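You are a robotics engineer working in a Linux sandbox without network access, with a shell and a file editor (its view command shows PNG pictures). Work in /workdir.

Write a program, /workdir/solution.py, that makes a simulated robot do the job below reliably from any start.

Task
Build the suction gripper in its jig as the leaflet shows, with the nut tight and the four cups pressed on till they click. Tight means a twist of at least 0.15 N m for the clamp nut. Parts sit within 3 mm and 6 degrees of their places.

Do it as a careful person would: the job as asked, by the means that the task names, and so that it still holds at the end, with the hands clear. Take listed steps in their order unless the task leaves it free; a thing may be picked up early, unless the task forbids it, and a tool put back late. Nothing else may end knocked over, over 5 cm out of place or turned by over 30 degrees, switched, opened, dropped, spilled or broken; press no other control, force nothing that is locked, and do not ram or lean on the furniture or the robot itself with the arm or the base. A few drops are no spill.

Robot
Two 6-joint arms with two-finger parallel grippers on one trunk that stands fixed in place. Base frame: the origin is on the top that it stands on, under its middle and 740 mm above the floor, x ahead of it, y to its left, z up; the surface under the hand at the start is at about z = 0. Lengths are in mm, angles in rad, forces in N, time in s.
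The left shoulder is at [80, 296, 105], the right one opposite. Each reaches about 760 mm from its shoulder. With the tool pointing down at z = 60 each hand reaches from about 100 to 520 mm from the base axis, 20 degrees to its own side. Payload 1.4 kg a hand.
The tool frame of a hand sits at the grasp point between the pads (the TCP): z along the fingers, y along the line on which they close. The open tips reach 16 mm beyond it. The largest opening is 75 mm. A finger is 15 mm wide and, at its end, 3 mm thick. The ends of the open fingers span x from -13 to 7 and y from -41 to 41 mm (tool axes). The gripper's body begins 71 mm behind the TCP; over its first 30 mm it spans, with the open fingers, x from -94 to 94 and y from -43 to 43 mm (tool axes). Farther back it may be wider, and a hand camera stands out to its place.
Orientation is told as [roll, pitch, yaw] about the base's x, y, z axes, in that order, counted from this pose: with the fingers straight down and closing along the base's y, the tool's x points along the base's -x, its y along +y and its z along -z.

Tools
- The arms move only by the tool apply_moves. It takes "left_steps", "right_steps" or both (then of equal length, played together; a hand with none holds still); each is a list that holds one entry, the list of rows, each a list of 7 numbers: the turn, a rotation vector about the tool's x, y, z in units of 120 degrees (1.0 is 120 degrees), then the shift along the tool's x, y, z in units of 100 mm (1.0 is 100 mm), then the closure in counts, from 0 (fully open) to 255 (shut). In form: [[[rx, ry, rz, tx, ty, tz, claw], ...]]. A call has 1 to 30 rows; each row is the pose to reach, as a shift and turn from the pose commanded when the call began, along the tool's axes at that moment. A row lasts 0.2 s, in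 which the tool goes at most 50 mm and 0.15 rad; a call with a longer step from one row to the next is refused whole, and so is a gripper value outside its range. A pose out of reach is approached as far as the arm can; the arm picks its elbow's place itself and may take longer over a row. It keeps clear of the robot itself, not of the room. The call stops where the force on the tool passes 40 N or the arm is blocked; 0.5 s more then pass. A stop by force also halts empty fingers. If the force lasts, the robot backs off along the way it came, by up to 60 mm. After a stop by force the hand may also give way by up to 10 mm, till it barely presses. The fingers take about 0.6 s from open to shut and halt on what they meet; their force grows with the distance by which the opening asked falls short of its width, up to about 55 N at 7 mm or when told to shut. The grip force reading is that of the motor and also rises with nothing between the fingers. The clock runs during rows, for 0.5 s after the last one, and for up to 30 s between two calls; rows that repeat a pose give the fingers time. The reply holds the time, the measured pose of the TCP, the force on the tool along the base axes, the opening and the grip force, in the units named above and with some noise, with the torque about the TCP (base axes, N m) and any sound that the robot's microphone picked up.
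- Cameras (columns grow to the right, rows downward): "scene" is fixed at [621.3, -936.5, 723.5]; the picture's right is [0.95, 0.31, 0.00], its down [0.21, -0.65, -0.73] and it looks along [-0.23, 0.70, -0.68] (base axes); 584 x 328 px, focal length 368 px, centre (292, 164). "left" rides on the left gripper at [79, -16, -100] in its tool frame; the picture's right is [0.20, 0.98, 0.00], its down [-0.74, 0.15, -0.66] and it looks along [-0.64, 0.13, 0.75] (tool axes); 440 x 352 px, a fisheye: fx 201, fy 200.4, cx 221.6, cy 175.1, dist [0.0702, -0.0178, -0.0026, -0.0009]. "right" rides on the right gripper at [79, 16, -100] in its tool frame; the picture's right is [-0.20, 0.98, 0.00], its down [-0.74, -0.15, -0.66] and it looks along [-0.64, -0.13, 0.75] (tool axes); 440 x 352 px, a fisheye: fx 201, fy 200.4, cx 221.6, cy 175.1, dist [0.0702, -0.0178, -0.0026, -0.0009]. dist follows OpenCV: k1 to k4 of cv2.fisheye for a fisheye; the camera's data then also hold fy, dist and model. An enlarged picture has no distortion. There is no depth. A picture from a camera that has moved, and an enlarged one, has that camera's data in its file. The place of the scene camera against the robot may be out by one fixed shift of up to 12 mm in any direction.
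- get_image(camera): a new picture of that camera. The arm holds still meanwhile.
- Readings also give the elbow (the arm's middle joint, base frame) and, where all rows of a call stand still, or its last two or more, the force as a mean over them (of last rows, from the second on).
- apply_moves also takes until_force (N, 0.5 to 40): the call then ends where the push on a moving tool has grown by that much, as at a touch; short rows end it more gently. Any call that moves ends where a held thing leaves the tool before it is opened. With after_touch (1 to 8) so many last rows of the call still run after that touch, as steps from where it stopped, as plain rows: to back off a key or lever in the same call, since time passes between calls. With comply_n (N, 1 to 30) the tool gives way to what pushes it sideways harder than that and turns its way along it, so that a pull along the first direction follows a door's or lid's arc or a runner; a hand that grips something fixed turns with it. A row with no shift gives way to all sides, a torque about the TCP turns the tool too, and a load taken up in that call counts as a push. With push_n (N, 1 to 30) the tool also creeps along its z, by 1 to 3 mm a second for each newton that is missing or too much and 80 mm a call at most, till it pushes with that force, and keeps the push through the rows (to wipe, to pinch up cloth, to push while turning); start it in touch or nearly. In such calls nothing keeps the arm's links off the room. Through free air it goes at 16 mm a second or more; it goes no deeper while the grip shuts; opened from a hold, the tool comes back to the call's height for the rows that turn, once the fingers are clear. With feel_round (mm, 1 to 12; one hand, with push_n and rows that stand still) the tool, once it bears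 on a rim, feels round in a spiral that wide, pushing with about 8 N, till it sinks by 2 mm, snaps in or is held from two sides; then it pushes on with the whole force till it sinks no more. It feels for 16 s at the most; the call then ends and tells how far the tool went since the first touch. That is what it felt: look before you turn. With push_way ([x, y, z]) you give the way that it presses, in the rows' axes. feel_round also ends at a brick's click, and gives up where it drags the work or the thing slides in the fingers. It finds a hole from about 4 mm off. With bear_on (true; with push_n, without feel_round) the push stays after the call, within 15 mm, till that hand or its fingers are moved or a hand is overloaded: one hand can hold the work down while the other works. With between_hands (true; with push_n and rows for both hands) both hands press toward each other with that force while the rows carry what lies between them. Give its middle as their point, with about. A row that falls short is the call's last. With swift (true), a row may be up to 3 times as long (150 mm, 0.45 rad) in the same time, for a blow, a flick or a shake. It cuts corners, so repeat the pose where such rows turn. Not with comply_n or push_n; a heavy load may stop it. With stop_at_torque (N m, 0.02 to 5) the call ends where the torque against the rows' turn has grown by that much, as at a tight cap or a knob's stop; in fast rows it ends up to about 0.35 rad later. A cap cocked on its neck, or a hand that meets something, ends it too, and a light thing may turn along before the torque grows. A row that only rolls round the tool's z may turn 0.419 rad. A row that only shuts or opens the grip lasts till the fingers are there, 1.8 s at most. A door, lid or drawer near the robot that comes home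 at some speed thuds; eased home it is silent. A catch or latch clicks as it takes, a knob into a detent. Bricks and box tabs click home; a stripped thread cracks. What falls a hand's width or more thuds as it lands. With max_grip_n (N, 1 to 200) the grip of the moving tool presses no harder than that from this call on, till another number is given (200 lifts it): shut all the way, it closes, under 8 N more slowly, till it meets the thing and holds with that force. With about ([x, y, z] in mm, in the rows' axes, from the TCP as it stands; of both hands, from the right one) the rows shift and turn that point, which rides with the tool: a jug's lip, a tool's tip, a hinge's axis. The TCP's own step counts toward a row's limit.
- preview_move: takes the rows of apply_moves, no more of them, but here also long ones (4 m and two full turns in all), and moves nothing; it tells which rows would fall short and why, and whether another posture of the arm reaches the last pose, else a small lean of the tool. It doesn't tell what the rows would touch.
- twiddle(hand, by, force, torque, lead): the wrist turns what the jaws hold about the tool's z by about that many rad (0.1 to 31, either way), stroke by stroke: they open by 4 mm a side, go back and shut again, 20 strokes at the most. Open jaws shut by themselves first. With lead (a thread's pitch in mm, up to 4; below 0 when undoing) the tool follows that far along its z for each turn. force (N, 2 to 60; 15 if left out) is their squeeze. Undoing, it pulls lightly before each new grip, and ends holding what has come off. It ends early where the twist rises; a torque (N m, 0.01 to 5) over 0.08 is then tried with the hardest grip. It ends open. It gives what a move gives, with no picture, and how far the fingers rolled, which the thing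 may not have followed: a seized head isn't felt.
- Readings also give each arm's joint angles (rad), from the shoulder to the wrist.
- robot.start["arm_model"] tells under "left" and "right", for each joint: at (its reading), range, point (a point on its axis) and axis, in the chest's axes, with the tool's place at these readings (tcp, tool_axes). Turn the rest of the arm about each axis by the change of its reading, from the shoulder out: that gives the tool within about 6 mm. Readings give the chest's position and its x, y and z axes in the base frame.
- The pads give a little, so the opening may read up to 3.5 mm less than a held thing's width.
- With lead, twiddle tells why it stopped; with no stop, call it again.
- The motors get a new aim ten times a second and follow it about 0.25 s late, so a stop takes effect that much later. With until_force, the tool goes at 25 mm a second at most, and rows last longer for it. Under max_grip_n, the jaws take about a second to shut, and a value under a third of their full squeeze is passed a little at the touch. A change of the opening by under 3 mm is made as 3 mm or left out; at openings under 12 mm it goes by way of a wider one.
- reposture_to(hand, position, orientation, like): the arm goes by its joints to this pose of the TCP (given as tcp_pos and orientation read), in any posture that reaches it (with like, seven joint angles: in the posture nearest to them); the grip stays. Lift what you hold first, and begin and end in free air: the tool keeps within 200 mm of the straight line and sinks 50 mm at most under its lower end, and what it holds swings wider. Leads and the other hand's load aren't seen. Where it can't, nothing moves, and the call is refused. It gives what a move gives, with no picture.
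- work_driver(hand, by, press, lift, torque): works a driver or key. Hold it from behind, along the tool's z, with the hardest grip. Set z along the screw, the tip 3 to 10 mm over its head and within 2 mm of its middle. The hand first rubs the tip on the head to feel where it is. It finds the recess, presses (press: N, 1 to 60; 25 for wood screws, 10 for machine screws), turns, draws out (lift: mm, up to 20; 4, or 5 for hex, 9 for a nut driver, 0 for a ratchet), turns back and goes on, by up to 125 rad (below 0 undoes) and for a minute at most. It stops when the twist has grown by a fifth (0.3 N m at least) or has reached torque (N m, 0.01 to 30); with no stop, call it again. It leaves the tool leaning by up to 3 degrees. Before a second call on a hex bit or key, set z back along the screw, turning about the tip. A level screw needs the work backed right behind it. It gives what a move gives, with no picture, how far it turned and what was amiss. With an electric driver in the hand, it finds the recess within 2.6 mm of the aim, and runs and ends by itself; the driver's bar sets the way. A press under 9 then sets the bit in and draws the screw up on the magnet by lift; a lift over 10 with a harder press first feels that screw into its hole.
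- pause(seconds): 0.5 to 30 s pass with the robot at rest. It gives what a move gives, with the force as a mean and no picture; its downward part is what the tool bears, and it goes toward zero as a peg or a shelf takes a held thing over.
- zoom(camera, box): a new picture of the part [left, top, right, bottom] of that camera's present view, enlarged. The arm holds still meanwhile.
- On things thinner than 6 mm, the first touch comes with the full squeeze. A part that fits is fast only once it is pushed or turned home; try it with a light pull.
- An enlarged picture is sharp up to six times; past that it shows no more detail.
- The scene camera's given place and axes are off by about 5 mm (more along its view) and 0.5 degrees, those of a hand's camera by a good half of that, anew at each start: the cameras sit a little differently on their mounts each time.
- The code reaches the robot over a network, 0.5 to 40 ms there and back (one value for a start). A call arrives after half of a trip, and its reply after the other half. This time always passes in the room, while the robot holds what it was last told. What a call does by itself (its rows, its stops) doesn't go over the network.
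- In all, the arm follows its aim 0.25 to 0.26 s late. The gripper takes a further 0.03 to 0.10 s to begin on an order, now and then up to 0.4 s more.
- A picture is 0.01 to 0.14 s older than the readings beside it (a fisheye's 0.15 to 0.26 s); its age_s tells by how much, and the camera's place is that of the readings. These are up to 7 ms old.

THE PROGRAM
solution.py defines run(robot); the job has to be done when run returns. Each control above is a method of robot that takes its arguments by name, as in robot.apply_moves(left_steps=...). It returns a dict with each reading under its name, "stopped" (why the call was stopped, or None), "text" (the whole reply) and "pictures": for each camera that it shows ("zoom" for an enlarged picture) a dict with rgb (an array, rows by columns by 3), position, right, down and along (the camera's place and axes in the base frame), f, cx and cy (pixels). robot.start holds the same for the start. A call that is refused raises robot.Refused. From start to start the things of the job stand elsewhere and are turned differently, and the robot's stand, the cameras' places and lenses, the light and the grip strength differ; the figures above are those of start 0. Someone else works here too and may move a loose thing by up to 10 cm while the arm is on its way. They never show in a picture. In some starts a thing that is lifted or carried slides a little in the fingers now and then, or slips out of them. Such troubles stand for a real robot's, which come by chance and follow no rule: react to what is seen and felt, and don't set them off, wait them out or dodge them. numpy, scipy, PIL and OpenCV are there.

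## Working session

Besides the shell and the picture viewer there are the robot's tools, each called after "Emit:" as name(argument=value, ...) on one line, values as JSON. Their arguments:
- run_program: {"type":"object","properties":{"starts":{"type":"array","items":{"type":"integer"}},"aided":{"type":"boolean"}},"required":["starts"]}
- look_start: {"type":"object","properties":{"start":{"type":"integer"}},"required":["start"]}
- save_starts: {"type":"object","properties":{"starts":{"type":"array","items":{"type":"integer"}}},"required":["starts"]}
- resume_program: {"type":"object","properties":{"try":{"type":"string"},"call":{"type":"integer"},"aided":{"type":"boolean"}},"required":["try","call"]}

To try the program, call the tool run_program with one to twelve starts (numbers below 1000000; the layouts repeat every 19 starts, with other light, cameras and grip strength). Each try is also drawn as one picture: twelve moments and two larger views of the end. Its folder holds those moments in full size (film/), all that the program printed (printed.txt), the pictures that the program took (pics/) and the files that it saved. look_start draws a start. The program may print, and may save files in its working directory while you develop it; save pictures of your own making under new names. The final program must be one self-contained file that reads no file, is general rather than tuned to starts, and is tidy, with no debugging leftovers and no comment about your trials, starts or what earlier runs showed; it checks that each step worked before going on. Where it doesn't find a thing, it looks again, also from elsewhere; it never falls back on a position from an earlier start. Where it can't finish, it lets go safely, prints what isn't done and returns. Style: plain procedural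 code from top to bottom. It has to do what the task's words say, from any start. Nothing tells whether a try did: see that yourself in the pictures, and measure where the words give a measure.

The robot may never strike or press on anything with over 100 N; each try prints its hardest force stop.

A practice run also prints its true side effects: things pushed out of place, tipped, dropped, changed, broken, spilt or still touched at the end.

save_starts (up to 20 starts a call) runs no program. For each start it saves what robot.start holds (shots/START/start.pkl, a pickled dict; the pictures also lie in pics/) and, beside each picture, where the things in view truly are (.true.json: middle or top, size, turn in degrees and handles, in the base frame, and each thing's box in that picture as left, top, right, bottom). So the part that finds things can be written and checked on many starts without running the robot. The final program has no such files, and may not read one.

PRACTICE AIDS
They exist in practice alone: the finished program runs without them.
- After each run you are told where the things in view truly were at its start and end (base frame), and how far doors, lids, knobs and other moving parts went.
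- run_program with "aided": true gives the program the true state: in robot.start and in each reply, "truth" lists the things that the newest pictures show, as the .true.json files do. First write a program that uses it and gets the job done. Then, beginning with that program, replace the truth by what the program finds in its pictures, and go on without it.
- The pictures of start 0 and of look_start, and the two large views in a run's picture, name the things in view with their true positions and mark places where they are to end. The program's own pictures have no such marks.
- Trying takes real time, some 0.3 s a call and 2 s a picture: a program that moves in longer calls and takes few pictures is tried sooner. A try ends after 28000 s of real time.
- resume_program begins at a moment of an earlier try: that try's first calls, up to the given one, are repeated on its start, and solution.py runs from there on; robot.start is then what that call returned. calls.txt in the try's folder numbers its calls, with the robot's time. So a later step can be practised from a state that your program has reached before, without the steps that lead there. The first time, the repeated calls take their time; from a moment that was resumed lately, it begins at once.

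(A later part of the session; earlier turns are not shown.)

```bash
cd /workdir; cat src/30_vision.py src/35_find.py
```

```text
# ------------------------------------------------------------------ vision

def prepared(picture, pose=None):
    """Adds the camera's pose and the picture as lightness and two white-balanced colour planes."""
    told = shift(picture["position"])
    told[:3, :3] = Rotation.from_matrix(np.c_[picture["right"], picture["down"], picture["along"]]).as_matrix()
    rgb = picture["rgb"].astype(np.float32)
    sample = rgb[::4, ::4].reshape(-1, 3)
    sample = sample[(np.ptp(sample, axis=1) < 0.3 * sample.max(1)) & (sample.min(1) > 25) & (sample.max(1) < 250)]
    if len(sample) > 200:
        rgb /= np.median(sample / sample.mean(1, keepdims=True), axis=0).astype(np.float32)
    return dict(picture, told=told, pose=told if pose is None else pose, balanced=rgb, planes=planes_of(rgb),
                size=rgb.shape[1::-1], tints={})


def planes_of(rgb):
    return rgb @ np.array([[0.3, 1, 0.5], [0.55, -1, 0.5], [0.15, 0, -1]], np.float32)


def project(picture, points):
    """Pixels of points given in the camera's own axes."""
    x, y, z = np.moveaxis(np.asarray(points, float), -1, 0)
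    if picture.get("model") == "fisheye":
        r = np.hypot(x, y) + 1e-9
        t = np.minimum(np.arctan2(r, z), 1.4)
        scale = t * np.polyval([*picture["dist"][::-1], 1], t * t) / r
    else:
        scale = 1 / np.maximum(z, 1e-3)
    return np.stack([picture["f"] * scale * x + picture["cx"] - 0.5,
                     picture.get("fy", picture["f"]) * scale * y + picture["cy"] - 0.5], -1)


def pixels(picture, points):
    return project(picture, moved(inv(picture["pose"]), points))


def inside(picture, uv, border=2.0):
    return np.all((uv >= border) & (uv <= np.array(picture["size"]) - 1 - border), axis=-1)


def sampled(image, uv):
    flat = np.ascontiguousarray(uv, np.float32).reshape(-1, uv.shape[-2], 2)
    values = cv2.remap(image, flat, None, cv2.INTER_LINEAR, borderMode=cv2.BORDER_REPLICATE)
    return values.reshape(uv.shape[:-1] + image.shape[2:])


def cast(eye, rays, bodies):
    """Distance to, and shaded colour of, what each ray meets among (shape, pose) bodies."""
    depth, colour = np.full(len(rays), 1e9), np.tile(np.array(TABLE, float), (len(rays), 1))
    for shape, T in bodies:
        origin, local = moved(inv(T), eye), rays @ T[:3, :3]
        for part in shape:
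            towards = part["middle"] - origin
            near = np.flatnonzero((local @ towards) ** 2 > towards @ towards - part["radius"] ** 2)
            if not len(near):
                continue
            slope = local[near] @ part["normals"].T
            t = (part["offsets"] - part["normals"] @ origin) / np.where(np.abs(slope) < 1e-9, 1e-9, slope)
            entries = np.where(slope < -1e-9, t, -1e9)
            enter, leave = entries.max(1), np.where(slope >= -1e-9, t, 1e9).min(1)
            hit = (enter < leave) & (enter > 0) & (enter < depth[near])
            up = part["normals"][entries.argmax(1)[hit]] @ T[2, :3]
            depth[near[hit]] = enter[hit]
            colour[near[hit]] = part["colour"] * (0.62 + 0.38 * np.maximum(up, -0.5))[:, None]
    return depth, colour


def outline(picture, shape, T, others, most=500):
    """Visible edge points of a shape: own coordinates, normals in the picture, and the change of colour across."""
    eye = picture["pose"][:3, 3]
    edges = np.vstack([part["edges"] for part in shape])
    sight = moved(inv(T), eye) - edges[:, :3]
    front = np.c_[np.sum(sight * edges[:, 6:9], 1), np.sum(sight * edges[:, 9:], 1)] > 0
    crease = front.all(1) & (np.sum(edges[:, 6:9] * edges[:, 9:], 1) < 0.6)
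    edges = edges[(front[:, 0] != front[:, 1]) | crease]
    edges = edges[inside(picture, pixels(picture, moved(T, edges[:, :3])), 4)]
    edges = edges[np.linspace(0, len(edges) - 1, min(len(edges), 2 * most)).astype(int)]
    points, along = moved(T, edges[:, :3]), edges[:, 3:6] @ T[:3, :3].T
    reach = norm(points - eye)
    across = unit(np.cross(along, points - eye))
    uv = pixels(picture, points)
    tangent = unit(pixels(picture, points + 0.1 * along) - uv)
    normal = np.c_[-tangent[:, 1], tangent[:, 0]]
    px_per_mm = np.sum((pixels(picture, points + 0.1 * across) - uv) * normal, 1) / 0.1
    aside = across / np.where(np.abs(px_per_mm) < 1e-3, 1e-3, px_per_mm)[:, None]
    rays = unit(points - eye + np.array([-2.5, -0.3, 0.3, 2.5])[:, None, None] * aside)
    depth, colour = cast(eye, rays.reshape(-1, 3), [(shape, T), *others])
    depth, colour = depth.reshape(4, -1), planes_of(colour.reshape(4, -1, 3))
    change = colour[2] - colour[1]
    clean = np.maximum(norm(colour[0] - colour[1]), norm(colour[3] - colour[2])) < 0.45 * norm(change)
    keep = clean & (norm(change) > 12) & (depth[1:3].max(0) > reach - 0.3 - norm(aside))
    return edges[keep, :3], normal[keep], change[keep]


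def responses(picture, uv, normal, change, reach):
    """How strongly the picture shows the expected change at each half pixel along the normals.

    With no change given, any counts, lightness most: that is exact on shiny things, whose rims lose their colour.
    """
    steps = np.arange(-reach - 2, reach + 2.1, 0.5)
    line = uv[:, None] + steps[:, None] * normal[:, None]
    tangent = np.c_[-normal[:, 1], normal[:, 0]][:, None]
    profile = sum(sampled(picture["planes"], line + k * tangent) for k in (-1.2, 0, 1.2)) / 3
    slope = ndimage.gaussian_filter1d(profile, 1.8, axis=1, order=1) * 2
    if change is None:
        response = norm(slope * [1, 0.35, 0.35])
    else:
        coloured = norm(change[:, 1:]) > 25
        response = np.einsum("nsc,nc->ns", slope, unit(change * np.where(coloured[:, None], [0.05, 1, 1], [1, 0, 0])))
        response[~coloured] -= 0.5 * norm(slope[~coloured][..., 1:])
    response[~inside(picture, line, 1)] = 0
    return steps[4:-4], response[:, 4:-4]


def matches(picture, uv, normal, change, reach):
    """Offset along each normal to the likeliest edge, and its strength."""
    steps, response = responses(picture, uv, normal, change, reach)
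    peak = (response[:, 1:-1] > response[:, :-2]) & (response[:, 1:-1] >= response[:, 2:])
    merit = np.where(peak, np.minimum(response[:, 1:-1], 25) * np.exp(-(steps[1:-1] / reach) ** 2), 0)
    best, rows = merit.argmax(1) + 1, np.arange(len(uv))
    a, b, c = response[rows, best - 1], response[rows, best], response[rows, best + 1]
    return steps[best] + 0.25 * np.clip((a - c) / np.minimum(a - 2 * b + c, -1e-6), -1, 1), np.where(merit.max(1) > 0, b, 0)


def fit_pose(pictures, shape, T0, spread, others=(), reaches=(8, 4, 2.5), frame=None, start=np.zeros(6), most=500, finish=()):
    """Moves a shape until its edges lie on those in the pictures.

    spread says how far it may be from T0, in mm and rad along the axes of frame (its own, if none is given).
    Returns the pose, the share of its edges that were found, their number, and the pose's covariance.
    """
    frame = T0 if frame is None else frame
    x, rest = np.array(start, float), inv(frame) @ T0
    prior, nudges = np.diag(1 / np.square(spread)), np.diag([0.01] * 3 + [1e-4] * 3)
    share, count, stiffness = 0.0, 0, prior
    for stage, reach in enumerate([*reaches, *finish]):
        T, found = frame @ motion(x) @ rest, []
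        for picture in pictures:
            points, normal, change = outline(picture, shape, T, others, most)
            if len(points):
                uv = pixels(picture, moved(T, points))
                offset, strength = matches(picture, uv, normal, change if stage < len(reaches) else None, reach)
                found.append((picture, points, normal, np.sum(uv * normal, 1) + offset, strength))
        if not found:
            return T, 0.0, 0, inv(prior)
        strength = np.concatenate([f[4] for f in found])
        trust = np.clip((strength - 1) / 3, 0, 1)

        def misses(v):
            P = frame @ motion(v) @ rest
            return np.concatenate([np.sum(pixels(f[0], moved(P, f[1])) * f[2], 1) - f[3] for f in found])

        for scale in np.geomspace(0.6 * reach, max(0.15 * reach, 0.5), 4):
            miss = misses(x)
            J = np.array([(misses(x + nudge) - miss) / nudge.sum() for nudge in nudges])
            weight = trust / (1 + (miss / scale) ** 2) ** 2 / (2 * scale) ** 2
            stiffness = (J * weight) @ J.T + prior
            x = x - np.linalg.solve(stiffness, (J * weight) @ miss + prior @ x)
        good = (np.abs(misses(x)) < 0.48 * reach) & (strength > 1.8)
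        share, count = good.mean(), int(good.sum())
    return frame @ motion(x) @ rest, share, count, inv(stiffness)


def fit_coil(picture, T0, spread, others, frame):
    """Moves a spring until its wire lies on the bright ridges of a picture; returns its pose and how well it fits."""
    eye, middle = picture["pose"][:3, 3], moved(T0, [0, 0, 12])
    blur = max(0.5 * scale_at(picture, middle), 0.5)
    light = np.log(picture["planes"][..., 0] + 4)
    ridges = np.tanh((cv2.GaussianBlur(light, (0, 0), blur) - cv2.GaussianBlur(light, (0, 0), 3 * blur)) / 0.08)
    mask, gleam = open_view(picture, others), 0.7 * unit(unit(eye - middle) + [0, 0, 1])
    sizes = np.r_[spread, 2]
    x = S["dice"].uniform(-1.6, 1.6, (3000, 7)) * sizes
    for narrow in (0.8, 0.5, 0.3, 0.15):
        own = COIL @ (inv(frame) @ T0 @ turn(2, x[:, 6]))[:, :3, :3].transpose(0, 2, 1) + (inv(frame) @ T0)[:3, 3]
        own = own @ Rotation.from_rotvec(x[:, 3:6]).as_matrix().transpose(0, 2, 1) + x[:, None, :3]
        wire = moved(frame, own) + gleam
        uv, gaps = pixels(picture, wire), pixels(picture, wire - 2.75 * T0[:3, 2])
        seen = sampled(mask, uv) * sampled(mask, gaps)
        merit = ((sampled(ridges, uv) - sampled(ridges, gaps)) * seen).sum(1) / np.maximum(seen.sum(1), 60)
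        order = np.argsort(0.004 * np.square(x / sizes)[:, :6].sum(1) - merit)
        best, share = x[order[0]], 1.8 * merit[order[0]]
        x = np.repeat(x[order[:25]], 24, 0)
        x[1:] += narrow * S["dice"].normal(size=x[1:].shape) * np.minimum(sizes, [1, 1, 1, 0.06, 0.06, 0.06, 0.5])
    return frame @ motion(best[:6]) @ inv(frame) @ T0 @ turn(2, best[6]), share


def fit_kind(picture, kind, T0, spread, others, reach, frame):
    """Fits a thing whose edges lie within reach (mm) of where they are at T0; returns its pose and how well it fits."""
    if kind == "spring":
        return fit_coil(picture, T0, spread, others, frame)
    scale = scale_at(picture, moved(T0, KINDS[kind]["middle"]))
    last = max(2.5, 0.6 * scale)
    first = max(1.2 * last, reach * scale)
    return fit_pose([picture], KINDS[kind]["shape"], T0, spread, others, np.geomspace(first, last, 2 + int(np.log2(first / last))), frame)[:2]


# ----------------------------------------------------------- finding things

HUES = {"red": (-14, 11, 0.5), "orange": (13, 33, 0.5), "brass": (35, 58, 0.42), "green": (61, 170, 0.3), "blue": (195, 230, 0.5)}
ENOUGH = {"light": 0.25, "dark": 0.35, "busy": 0.25}  # how much a thing has to stand out; 0.5 for a colour


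def tint_of(rgb, tint):
    """How much each pixel has of a colour, of lightness or of darkness."""
    hue, saturation, value = cv2.split(cv2.cvtColor(rgb.astype(np.float32), cv2.COLOR_RGB2HSV))
    if tint in HUES:
        low, high, least = HUES[tint]
        off = np.abs(wrap(hue - (low + high) / 2, 360)) - (high - low) / 2
        return np.clip(0.5 - off / 4, 0, 1) * np.clip((saturation - least) * 8 + 0.5, 0, 1) * (value > 12)
    return np.log(value + 4) * (-1 if tint == "dark" else 1)


def tint_map(picture, tint, px_per_mm):
    """A picture's map of one tint; "busy" is fine detail, such as print or a spring's wire."""
    blur = 2 ** np.clip(np.round(np.log2(0.6 * px_per_mm) * 2) / 2, -0.5, 2) if tint == "busy" else 0.7
    if (tint, blur) not in picture["tints"]:
        if tint == "busy":
            light = np.log(picture["planes"][..., 0] + 4)
            detail = np.abs(cv2.GaussianBlur(light, (0, 0), blur) - cv2.GaussianBlur(light, (0, 0), 2.5 * blur))
            values = np.clip(cv2.GaussianBlur(detail, (0, 0), 1.5 * blur) / 0.05, 0, 1)
        else:
            values = tint_of(cv2.GaussianBlur(picture["balanced"], (0, 0), blur), tint)
        picture["tints"][tint, blur] = values.astype(np.float32)
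    return picture["tints"][tint, blur]


def open_view(picture, bodies):
    """1 where none of the bodies covers the picture."""
    mask = np.ones(picture["size"][::-1], np.uint8)
    for shape, T in bodies:
        for part in shape:
            corners = moved(inv(picture["pose"]) @ T, part["corners"])
            ahead, behind = corners[corners[:, 2] > 10], corners[corners[:, 2] <= 10]
            a, b = np.repeat(ahead, len(behind), 0), np.tile(behind, (len(ahead), 1))
            corners = np.vstack([ahead, a + (b - a) * (10 - a[:, 2:]) / (b[:, 2:] - a[:, 2:])])
            if len(corners):
                cv2.fillConvexPoly(mask, cv2.convexHull(np.clip(project(picture, corners), -3e4, 3e4).astype(np.int32)), 0)
    return cv2.copyMakeBorder(mask[1:-1, 1:-1], 1, 1, 1, 1, cv2.BORDER_CONSTANT).astype(np.float32)


def rays_through(picture, uv):
    local = np.concatenate([(uv + 0.5 - [picture["cx"], picture["cy"]]) / picture["f"], np.ones_like(uv[..., :1])], -1)
    return unit(local @ picture["pose"][:3, :3].T)


def at_height(picture, uv, z):
    eye, ray = picture["pose"][:3, 3], rays_through(picture, uv)
    return eye + ray * (z - eye[2]) / ray[..., 2:]


def scale_at(picture, point):
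    return picture["f"] / max(moved(inv(picture["pose"]), point)[2], 20)


def blobs(picture, mask, kind, centre, reach, height):
    """Spots at a height over the table where a blob of the kind's tint and size shows, the clearest first."""
    size, tint = KINDS[kind]["size"], KINDS[kind]["tint"]
    step = np.clip(size / 5, 2.5, 6)
    line = np.arange(-reach - 2 * size, reach + 2 * size, step)
    grid = np.stack([*np.meshgrid(centre[0] + line, centre[1] + line), np.full((len(line),) * 2, height)], -1)
    uv = pixels(picture, grid)
    seen = sampled(mask, uv)
    values = sampled(tint_map(picture, tint, scale_at(picture, [*centre[:2], 0])), uv) * seen
    (inner, cover), (outer, wide) = [[cv2.GaussianBlur(m, (0, 0), k * size / step) for m in (values, seen)] for k in (0.45, 1.4)]
    merit = np.where((cover > 0.3) & (norm(grid[..., :2] - centre[:2]) < reach), inner / (cover + 1e-6) - outer / (wide + 1e-6), 0)
    peaks = (merit == ndimage.maximum_filter(merit, int(1.5 * size / step) | 1)) & (merit > 0.03)
    return grid[peaks][np.argsort(-merit[peaks])]


def slide(picture, mask, kind, T, reach):
    """Slides a thing's silhouette over its map; returns how well it stands out at best, and the pose there."""
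    shape, tint = KINDS[kind]["shape"], KINDS[kind]["tint"]
    middle = moved(T, KINDS[kind]["middle"])
    scale = scale_at(picture, middle)
    corners = pixels(picture, moved(T, np.vstack([part["corners"] for part in shape])))
    low, high = corners.min(0), corners.max(0)
    cell = (high - low).max() / 36
    rim, spare = 4, int(np.clip(reach * scale / cell, 2, 40))
    uv = np.stack(np.meshgrid(*[np.arange(a - (rim + spare) * cell, b + (rim + spare) * cell, cell) for a, b in zip(low, high)]), -1)
    rays = rays_through(picture, uv[spare:-spare, spare:-spare])
    depth, colour = cast(picture["pose"][:3, 3], rays.reshape(-1, 3), [(shape, T)])
    body = (depth < 1e8).reshape(rays.shape[:2]).astype(np.uint8)
    around = cv2.dilate(body, np.ones((2 * rim - 1,) * 2, np.uint8)) - body
    if tint != "busy":
        shown = tint_of(colour.reshape(rays.shape), tint)
        body = body * (shown > shown[0, 0] + 0.3)
    seen = sampled(mask, uv)
    values = sampled(tint_map(picture, tint, scale), uv) * seen
    (inner, cover), (outer, wide) = [[cv2.matchTemplate(m, np.float32(w / max(w.sum(), 1)), cv2.TM_CCORR) for m in (values, seen)]
                                     for w in (body, around)]
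    merit = np.where((cover > 0.45) & (wide > 0.3), (inner / (cover + 1e-6) - outer / (wide + 1e-6)) * np.minimum(cover + 0.3, 1), -1)
    row, column = np.unravel_index(merit.argmax(), merit.shape)
    there = at_height(picture, pixels(picture, middle) + (np.array([column, row]) - spare) * cell, middle[2])
    return merit.max(), shift(there - middle) @ T


def find(picture, kind, centre, reach, hiding, rests=(np.eye(4),), most=1, sureness=2.0):
    """The things of a kind within reach of a spot, as (merit, pose), the surest first.

    hiding are the bodies that may cover them; sureness is how well the table's height is known (mm).
    """
    about, mask, found = KINDS[kind], open_view(picture, hiding), []
    height = np.mean([moved(rest, about["middle"])[2] for rest in rests])
    for spot in blobs(picture, mask, kind, np.asarray(centre, float), reach, height)[:3 * most + 3]:
        trials = []
        for rest in rests:
            folds = about["folds"] if lean_of(rest) < 0.1 else 1
            for yaw in np.arange(0, 2 * np.pi / folds - 0.01, np.pi / 12) if folds else [0]:
                T = turn(2, yaw) @ rest
                T = shift(*(spot - moved(T, about["middle"]))[:2]) @ T
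                trials.append(slide(picture, mask, kind, T, 0.8 * about["size"] + 2))
        trials.sort(key=lambda trial: -trial[0])
        fits = []
        for standing, T in trials[:2]:
            if standing > ENOUGH.get(about["tint"], 0.5) and standing > 0.85 * trials[0][0]:
                T, share = settle_on_table(picture, kind, T, hiding, 0.08 * about["size"] + 2, sureness)
                fits.append((share, standing, T))
        if fits:
            share, standing, T = max(fits, key=lambda fit: fit[0])
            if all(norm(T[:2, 3] - other[:2, 3]) > about["size"] for _, _, other in found):
                found.append((share, standing, T))
    return sorted(found, key=lambda f: -f[0])


def settle_on_table(picture, kind, T, hiding, reach, sureness):
    """Fits a thing that rests on a level surface and lies within reach (mm) of T."""
    spread = [2 * reach, 2 * reach, sureness, sureness / 800, sureness / 800, 0.3 if KINDS[kind]["folds"] or lean_of(T) > 0.1 else 1e-4]
    return fit_kind(picture, kind, T, spread, hiding, reach, shift(moved(T, KINDS[kind]["middle"])))
```

```bash
cd /workdir; cat src/50_survey.py
```

```text
# ------------------------------------------------------------------ looking

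STOCK = {"hub": 1, "stem": 4, "long arm": 1, "short arm": 1, "ejector": 1, "nut": 1, "spring": 4, "cup": 4}
TABLE_MIDDLE, TABLE_REACH = np.array([350.0, 0.0]), 760


def things(kind=None, state=None):
    return [t for t in S["things"] if kind in (None, t["kind"]) and state in (None, t["state"])]


def add_thing(kind, pose, state="loose"):
    S["things"].append(dict(kind=kind, pose=pose, state=state))
    log("add", kind, vector(pose)[:3], np.degrees(yaw_of(pose)))  # dev
    return S["things"][-1]


def on_table(T):
    """The same pose, level and with the table at its proper height."""
    return upright(T[0, 3], T[1, 3], yaw_of(T))


def nearest_twin(kind, T, like):
    """Of the poses in which a thing looks the same as at T, the one nearest to another."""
    spin, folds = yaw_of(inv(T) @ like), KINDS[kind]["folds"]
    return T @ turn(2, spin - wrap(spin, 2 * np.pi / folds) if folds else spin)


def bodies(camera, but=(), margin=None):
    """All that a camera may see, as (shape, pose); with a margin, as hulls that are so much too big."""
    found = []
    for thing in S["things"]:
        about = KINDS[thing["kind"]]
        if about["shape"] and thing["state"] != "held" and not any(thing is b for b in but):
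            found.append((about["shape"] if margin is None else filled(about["hulls"], margin), thing["pose"]))
    for hand in HANDS:
        arm = S[hand]
        found.append((fingers(arm["gap"]), tool_at(hand)) if hand == camera else (filled(arm_hulls(hand), 8), np.eye(4)))
        if arm["load"] and not any(arm["load"] is b for b in but):
            found.append((KINDS[arm["load"]["kind"]]["shape"], tool_at(hand) @ arm["grip"]))
    return found


def peek(hand, points, margin=10.0):
    """An enlarged picture from a hand's camera that takes in the points and so many mm round them."""
    arm = S[hand]
    pose, lens = tool_at(hand) @ arm["lens"], arm["fisheye"]
    local = moved(inv(pose), np.reshape(points, (-1, 3)))
    uv, extra = project(lens, local), (margin * lens["f"] / norm(local))[:, None]
    limit = np.array(lens["size"])
    low, high = np.clip((uv - extra).min(0), 0, limit), np.clip((uv + extra).max(0), 0, limit)
    side = np.clip((high - low).max(), 60, 300)
    corner = np.clip((low + high - side) / 2, 0, limit - side)
    reply = S["robot"].zoom(camera=hand, box=[int(v) for v in (*corner, *(corner + side))])
    return prepared(reply["pictures"]["zoom"], pose)


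def corners_of(kind, T):
    signs = np.array(list(itertools.product((-1, 1), repeat=3)))
    return np.vstack([moved(T @ frame, signs * half) for frame, half, _ in KINDS[kind]["hulls"]])


def scene_picture():
    """The scene camera's view of the table at four times its size, pieced together."""
    whole = prepared(S["robot"].get_image(camera="scene")["pictures"]["scene"])
    width, height = np.array(whole["size"]) // 4
    rgb = cv2.resize(whole["rgb"][:4 * height, :4 * width].astype(np.float32), None, fx=4, fy=4)
    spots = pixels(whole, table_spots(40))
    for i, j in np.unique((spots[inside(whole, spots, 0)] // [width, height]).astype(int).clip(0, 3), axis=0):
        box = [int(v) for v in (i * width, j * height, (i + 1) * width, (j + 1) * height)]
        tile = cv2.resize(S["robot"].zoom(camera="scene", box=box)["pictures"]["zoom"]["rgb"], (4 * width, 4 * height))
        area = rgb[4 * box[1]:4 * box[3], 4 * box[0]:4 * box[2]]
        area[:] = tile * (area.mean((0, 1)) / tile.mean((0, 1)))
    picture = prepared(dict(whole, rgb=rgb, f=4 * whole["f"], cx=4 * whole["cx"], cy=4 * whole["cy"]))
    return dict(picture, pose=S["scene error"] @ picture["told"])


def table_spots(step):
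    """Spots on the table that a hand can reach."""
    spots = np.stack(np.meshgrid(np.arange(-60, 800, step), np.arange(-720, 721, step), 0.0), -1).reshape(-1, 3)
    reach = np.array([norm(spots[:, :2] - S[hand]["base"][:2]) for hand in HANDS]).min(0)
    return spots[(reach > 110) & (reach < 740)]


def parked(hand, swing):
    return np.array([swing * np.sign(S[hand]["base"][1]), -0.45, 1.9, 1.45, 0, 0])


def park_swings(hand):
    """The swings at which an arm can wait, those that hide least from the scene camera first."""
    whole, spots = S["scene"], table_spots(25)
    weight, swings = np.exp(-(norm(spots[:, :2] - [330, 0]) / 350) ** 2), np.array([0.9, 1.2, 1.5, 1.9, 2.3])
    seen = [weight @ sampled(open_view(whole, [(filled(arm_hulls(hand, parked(hand, swing))), np.eye(4))]), pixels(whole, spots))
            for swing in swings]
    return swings[np.argsort(-np.array(seen) / weight.sum() + 0.02 * np.abs(swings - 1.5))]


def draw_back(hand, swing):
    """Folds an arm and swings it aside; nothing on the table has to be known for that."""
    folded = parked(hand, swing)
    return follow(hand, spaced(hand, [S[hand]["q"], np.r_[S[hand]["q"][0], folded[1:]], folded], 38, 0.115), 75)


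def find_jig_and_leaflet():
    """Finds both in the scene camera's view, and levels that camera by the jig. Returns the picture."""
    for choice in range(4):
        for hand in HANDS:
            draw_back(hand, park_swings(hand)[choice])
        picture = scene_picture()
        if not things("jig"):
            found = find(picture, "jig", TABLE_MIDDLE, 450, bodies("scene", margin=8), sureness=12)
            log("jig", [f[:2] for f in found])  # dev
            if found and found[0][0] > 0.6:
                seen = fit_pose([picture], KINDS["jig"]["shape"], found[0][2], [5, 5, 8, 0.006, 0.006, 0.02], bodies("scene"))[0]
                jig = on_table(shift(0.5 * (at_height(picture, pixels(picture, seen[:3, 3]), 0) - seen[:3, 3])) @ seen)
                S["scene error"] = jig @ inv(seen)
                picture["pose"] = S["scene error"] @ picture["told"]
                S["jig"] = add_thing("jig", jig, "fixed")
        if things("jig") and not things("leaflet"):
            find_leaflet(picture)
        if things("leaflet"):
            break
    return picture


def find_leaflet(picture):
    hiding = bodies("scene", margin=8)
    mask, shape, fits = open_view(picture, hiding), KINDS["leaflet"]["shape"], []
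    for spot in blobs(picture, mask, "leaflet", TABLE_MIDDLE, TABLE_REACH, KINDS["leaflet"]["middle"][2])[:2]:
        facing = np.arctan2(spot[1], spot[0]) - np.pi / 2
        trials = [slide(picture, mask, "leaflet", upright(spot[0], spot[1], facing + yaw) @ shift(0, 26), 120)
                  for yaw in np.arange(-1.2, 1.21, 0.12)]
        for standing, T in sorted(trials, key=lambda trial: -trial[0])[:5]:
            for nudge in (-20, 0, 20):
                P, share = settle_on_table(picture, "leaflet", T @ shift(0, nudge), hiding, 25, 2)
                fits.append((share + slide(picture, mask, "leaflet", P, 0)[0], P))
    merit, T = max(fits, key=lambda fit: fit[0], default=(0, None))
    log("leaflet", merit, np.round(sorted([f[0] for f in fits])[::-1], 2))  # dev
    if merit > 0.65:
        add_thing("leaflet", on_table(T), "fixed")
        along = nearest_twin("jig", S["jig"]["pose"], T)
        add_thing("wall", upright(T[0, 3], T[1, 3], yaw_of(along)) @ shift(0, 110), "fixed")


def find_tray(picture, hiding):
    mask = open_view(picture, hiding)
    for spot in blobs(picture, mask, "tray", TABLE_MIDDLE, TABLE_REACH, KINDS["tray"]["middle"][2])[:1]:
        standing, T = slide(picture, mask, "tray", upright(*spot[:2]), 30)
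        if standing > 0.5:
            add_thing("tray", on_table(T), "fixed")


def sight_jig(hand, sighting, reach):
    """Measures the jig in a picture from a hand's camera; returns whether it was seen well."""
    arm, jig, shape = S[hand], S["jig"]["pose"], KINDS["jig"]["shape"]
    tool = tool_at(hand, sighting["q"])
    picture, hiding, T = dict(sighting["picture"], pose=tool @ arm["lens"]), [(fingers(75), tool)], jig
    if reach > 15:
        found = find(picture, "jig", jig[:2, 3], 3 * reach, hiding, sureness=15)
        T = nearest_twin("jig", found[0][2], jig) if found else jig
    px = max(min(reach, 15) * scale_at(picture, T[:3, 3]), 6)
    T, share, count, doubt = fit_pose([picture], shape, T, [20, 20, 20, 0.1, 0.1, 0.1], hiding, np.geomspace(px, 2.5, 5))
    log("sight jig", hand, round(share, 2), count, round(picture["f"]), vector(inv(jig) @ T) * [1, 1, 1, 1000, 1000, 1000], np.sqrt(np.diag(doubt)) * [1, 1, 1, 1000, 1000, 1000])  # dev
    if share < 0.85: show("jig", picture, [(shape, T)], hiding)  # dev
    doubt = 2 * doubt + np.diag(np.square([0.5, 0.5, 0.3, 0.001, 0.001, 0.002]))
    sighting.update(seen=inv(picture["pose"]) @ T, weight=np.linalg.cholesky(inv(doubt)))
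    return share > 0.7 and count > 60


def jig_views(hand, count):
    """Arm angles, as unlike as may be, from which the hand's camera has a good view of the jig."""
    jig, arm = S["jig"]["pose"], S[hand]
    bearing = np.arctan2(*(jig[:2, 3] - arm["base"][:2])[::-1])
    angles = S["dice"].uniform([-0.7, -0.5, 0.7, 0, -0.6, -1.5], [0.7, 1.2, 2.2, 1.45, 0.6, 1.5], (30000, 6)) + [bearing, 0, 0, 0, 0, 0]
    tools = tool_at(hand, angles)
    marks = moved(jig, [[x, y, 23] for x in (-120, 0, 120) for y in (-82, 0, 82)])
    sight = (marks - (tools @ arm["lens"])[:, None, :3, 3])
    local = sight @ tools[:, :3, :3]
    ahead, aside = np.arctan2(-local[..., 0], local[..., 2]), np.arctan2(np.abs(local[..., 1]), norm(local[..., ::2]))
    shown = ((ahead > 0) & (ahead < 0.6) & (aside < 0.6)).mean(1)
    far = max(300, norm(jig[:2, 3] - arm["base"][:2]) - 170)
    good = (shown > 0.6) & (norm(sight[:, 4]) < far) & (unit(sight[:, 4])[:, 2] < -0.55) & (tools[:, 2, 2] < -0.65)
    room, lowest = clearance(tools[good], gripper_balls(hand, 75), obstacles(hand), 60)
    angles, shown = angles[good][(room > 55) & (lowest > 110)], shown[good][(room > 55) & (lowest > 110)]
    log("views", len(angles))  # dev
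    distance = norm((tool_at(hand, angles) @ arm["lens"])[:, :3, 3] - jig[:3, 3])
    views = [angles[np.argmax(shown + distance / 400 - 0.1 * norm(angles[:, 4:]))]] if len(angles) else []
    while 0 < len(views) < count:
        views.append(angles[np.argmax(norm((angles[:, None] - views) * [2, 1.5, 1.5, 1.5, 1.5, 0.7]).min(1))])
    return views


def learn_lens(hand, pictures):
    """Finds how a hand's camera truly sits, from its view of the open fingers."""
    arm = S[hand]
    own, shape, lens = [dict(picture, pose=arm["told lens"]) for picture in pictures], fingers(75), arm["told lens"]
    spread = [4, 4, 8, 0.005, 0.005, 0.005]
    fits = [fit_pose(own[:2], shape, np.eye(4), spread, (), (20, 10, 5, 2.5), lens, [x, 0, z, 0, 0, 0], 60)
            for x, z in itertools.product((-4, 0, 4), (-8, 0, 8))]
    start = vector(inv(lens) @ max(fits, key=lambda fit: fit[1])[0] @ lens)
    T, share, _, _ = fit_pose(own, shape, np.eye(4), spread, (), (5, 3, 2.5), lens, start, 150)
    log("lens", hand, np.round([f[1] for f in fits], 2), share, vector(T) * [1, 1, 1, 1000, 1000, 1000])  # dev
    show("lens", own[0], [(fingers(75), T)], [])  # dev
    arm["lens"] = inv(T) @ arm["told lens"]
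    adopt(hand, arm["errors"])


def calibrate(hand, count):
    """Learns an arm's errors from views of the jig. Returns whether there were enough."""
    arm, views, sightings, close_ups = S[hand], jig_views(hand, count), [], []
    while views:
        view = views.pop(np.argmin(norm(np.array(views) - arm["q"])) if sightings else 0)
        if not travel(hand, view, 75):
            continue
        reach = 40 if len(arm["sightings"]) < 2 else 15
        sightings.append(dict(q=arm["q"], picture=peek(hand, corners_of("jig", S["jig"]["pose"]), reach)))
        if len(close_ups) < 4:
            close_ups.append(peek(hand, moved(tool_at(hand), [[0, 45, 10], [0, -45, 10]])))
        if sight_jig(hand, sightings[-1], reach):
            arm["sightings"].append(sightings[-1])
            learn_errors(hand)
    if arm["sightings"]:
        learn_lens(hand, close_ups)
        arm["sightings"] = [sighting for sighting in sightings if sight_jig(hand, sighting, 6)]
    if len(arm["sightings"]) < 3:
        return False
    learn_errors(hand)
    log(hand, "errors", arm["errors"][:6] * 1000, arm["errors"][6:] * ([1] * 4 + [1000] * 3 + [1] * 3 + [1000] * 3), "rms", S["rms"], len(arm["sightings"]))  # dev
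    return True


def label_side():
    """Finds the jig's axes as the leaflet has them, with the label toward -x."""
    patch, ink = np.stack(np.meshgrid(np.arange(-108, -35, 0.5), np.arange(-74, -54, 0.5), 23.0), -1)[:, :, 0], np.zeros(2)
    sightings = [sighting for hand in HANDS for sighting in S[hand]["sightings"]]
    for sighting, side in itertools.product(sightings, (0, 1)):
        picture = sighting["picture"]
        uv = project(picture, moved(sighting["seen"] @ turn(2, side * np.pi), patch))
        light = sampled(np.log(picture["planes"][..., 0] + 4), uv)
        detail = np.abs(light - cv2.GaussianBlur(light, (0, 0), 4)) * inside(picture, uv)
        ink[side] += np.minimum(detail, 0.05).mean()
    log("label", ink * 1000)  # dev
    for sighting in sightings:
        del sighting["picture"]
    S["front"] = S["jig"]["pose"] @ turn(2, np.pi * ink.argmax())


def missing():
    return [kind for kind, count in STOCK.items() if len(things(kind)) < count]


def take_stock(camera, picture, centre, reach):
    """Adds the missing parts that a picture shows."""
    if not things("tray"):
        find_tray(picture, bodies(camera, margin=4))
    for kind in sorted(missing(), key=lambda kind: KINDS[kind]["tint"] not in HUES):
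        lacking = STOCK[kind] - len(things(kind))
        found = find(picture, kind, centre, reach, bodies(camera, margin=2), most=lacking, sureness=3)
        log("stock", camera, kind, [(round(float(a), 2), round(float(b), 2), *T[:2, 3].round().astype(int).tolist()) for a, b, T in found])  # dev
        for share, _, T in found:
            if share > 0.6 and len(things(kind)) < STOCK[kind] and is_free(kind, T):
                add_thing(kind, on_table(T))


def is_free(kind, T):
    """Whether a thing could stand there, beside all else that is known."""
    centre = moved(T, KINDS[kind]["middle"])[None]
    return all(distances(centre, one)[0] > 5 for one in thing_hulls() + arm_hulls("left")[:2] + arm_hulls("right")[:2])


def lookouts(hand):
    """Arm angles from which a hand's camera overlooks a patch of the table, each with the middle of that patch."""
    base, found = S[hand]["base"], []
    for swing, reach in itertools.product(np.arange(-2.0, 2.01, 0.25), (210, 330, 450)):
        T = upright(base[0], base[1], swing) @ shift(reach, 0, 170) @ turn(1, -0.25 - 0.3 * (reach > 400)) @ DOWN
        q, camera = angles_for(hand, T), T @ S[hand]["lens"]
        ray = T[:3, :3] @ [-0.25, 0, 1]
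        if in_range(q):
            found.append((q, T, camera[:3, 3] - ray * camera[2, 3] / ray[2]))
    room, _ = clearance(np.array([T for _, T, _ in found]), gripper_balls(hand, 75), obstacles(hand), 50)
    return [(hand, q, middle) for (q, _, middle), free in zip(found, room) if free > 40]


def search():
    """Looks over the table with the hands' cameras, from one place after another, until no part is missing."""
    spots = table_spots(25)
    worth = np.exp(-(norm(spots[:, :2] - [300, 0]) / 330) ** 2)
    for thing in things(state="fixed"):
        for T, half, rounding in KINDS[thing["kind"]]["hulls"]:
            worth[distances(spots + [0, 0, 10], (thing["pose"] @ T, half, rounding)) < 10] = 0
    for _ in range(24):
        if not missing():
            break
        choices = [view for hand in HANDS for view in lookouts(hand)]
        hand, q, middle = max(choices, key=lambda view: worth[norm(spots - view[2]) < 130].sum() * (1.3 if view[0] == S["working"] else 1))
        worth[norm(spots - middle) < 130] *= 0.15
        if make_room(hand) and travel(hand, q, 75):
            picture = peek(hand, middle, 150)
            log("search", hand, middle, missing())  # dev
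            take_stock(hand, picture, middle[:2], 220)
    return not missing()


def make_room(hand):
    """Parks the other arm before this one sets to work."""
    other = HANDS[1 - HANDS.index(hand)]
    S["working"] = hand
    return norm(S[other]["q"] - S[other]["rest"]) < 0.2 or travel(other, S[other]["rest"], 75)


def begin(robot):
    S.update(robot=robot, things=[], heard="", working=None, dice=np.random.default_rng(0),
             scene=prepared(robot.start["pictures"]["scene"]))
    S["scene error"] = np.eye(4)
    S["count"] = 0  # dev
    for hand in HANDS:
        shoulder = robot.start["arm_model"][hand]["point"]
        base = np.array([*shoulder[0][:2], robot.start["chest position"][2]])
        S[hand] = dict(base=base, bias=np.zeros(6), claw=0, load=None, sightings=[], levels=[],
                       fisheye=prepared(robot.start["pictures"][hand]))
    note(robot.start)
    for hand in HANDS:
        arm = S[hand]
        arm["lens"] = arm["told lens"] = inv(forward(hand, arm["q"])) @ arm["fisheye"]["told"]
        adopt(hand, np.zeros(len(DOUBT)))
    for hand in HANDS:
        S[hand]["rest"] = parked(hand, park_swings(hand)[0])
        reset_aim(hand)
    add_thing("mast", np.eye(4), "fixed")


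def survey():
    """Finds all things and learns both arms' errors. Returns what stands in the way of the job, if anything."""
    picture = find_jig_and_leaflet()
    if not things("leaflet"):
        return "the jig or the leaflet was not found"
    take_stock("scene", picture, TABLE_MIDDLE, TABLE_REACH)
    S["main"] = min(HANDS, key=lambda hand: norm(S["jig"]["pose"][:2, 3] - S[hand]["base"][:2]))
    for hand in sorted(HANDS, key=lambda hand: hand == S["main"]):
        make_room(hand)
        if not calibrate(hand, 10 if hand == S["main"] else 7):
            return "the %s arm could not be measured against the jig" % hand
    label_side()
    search()
```

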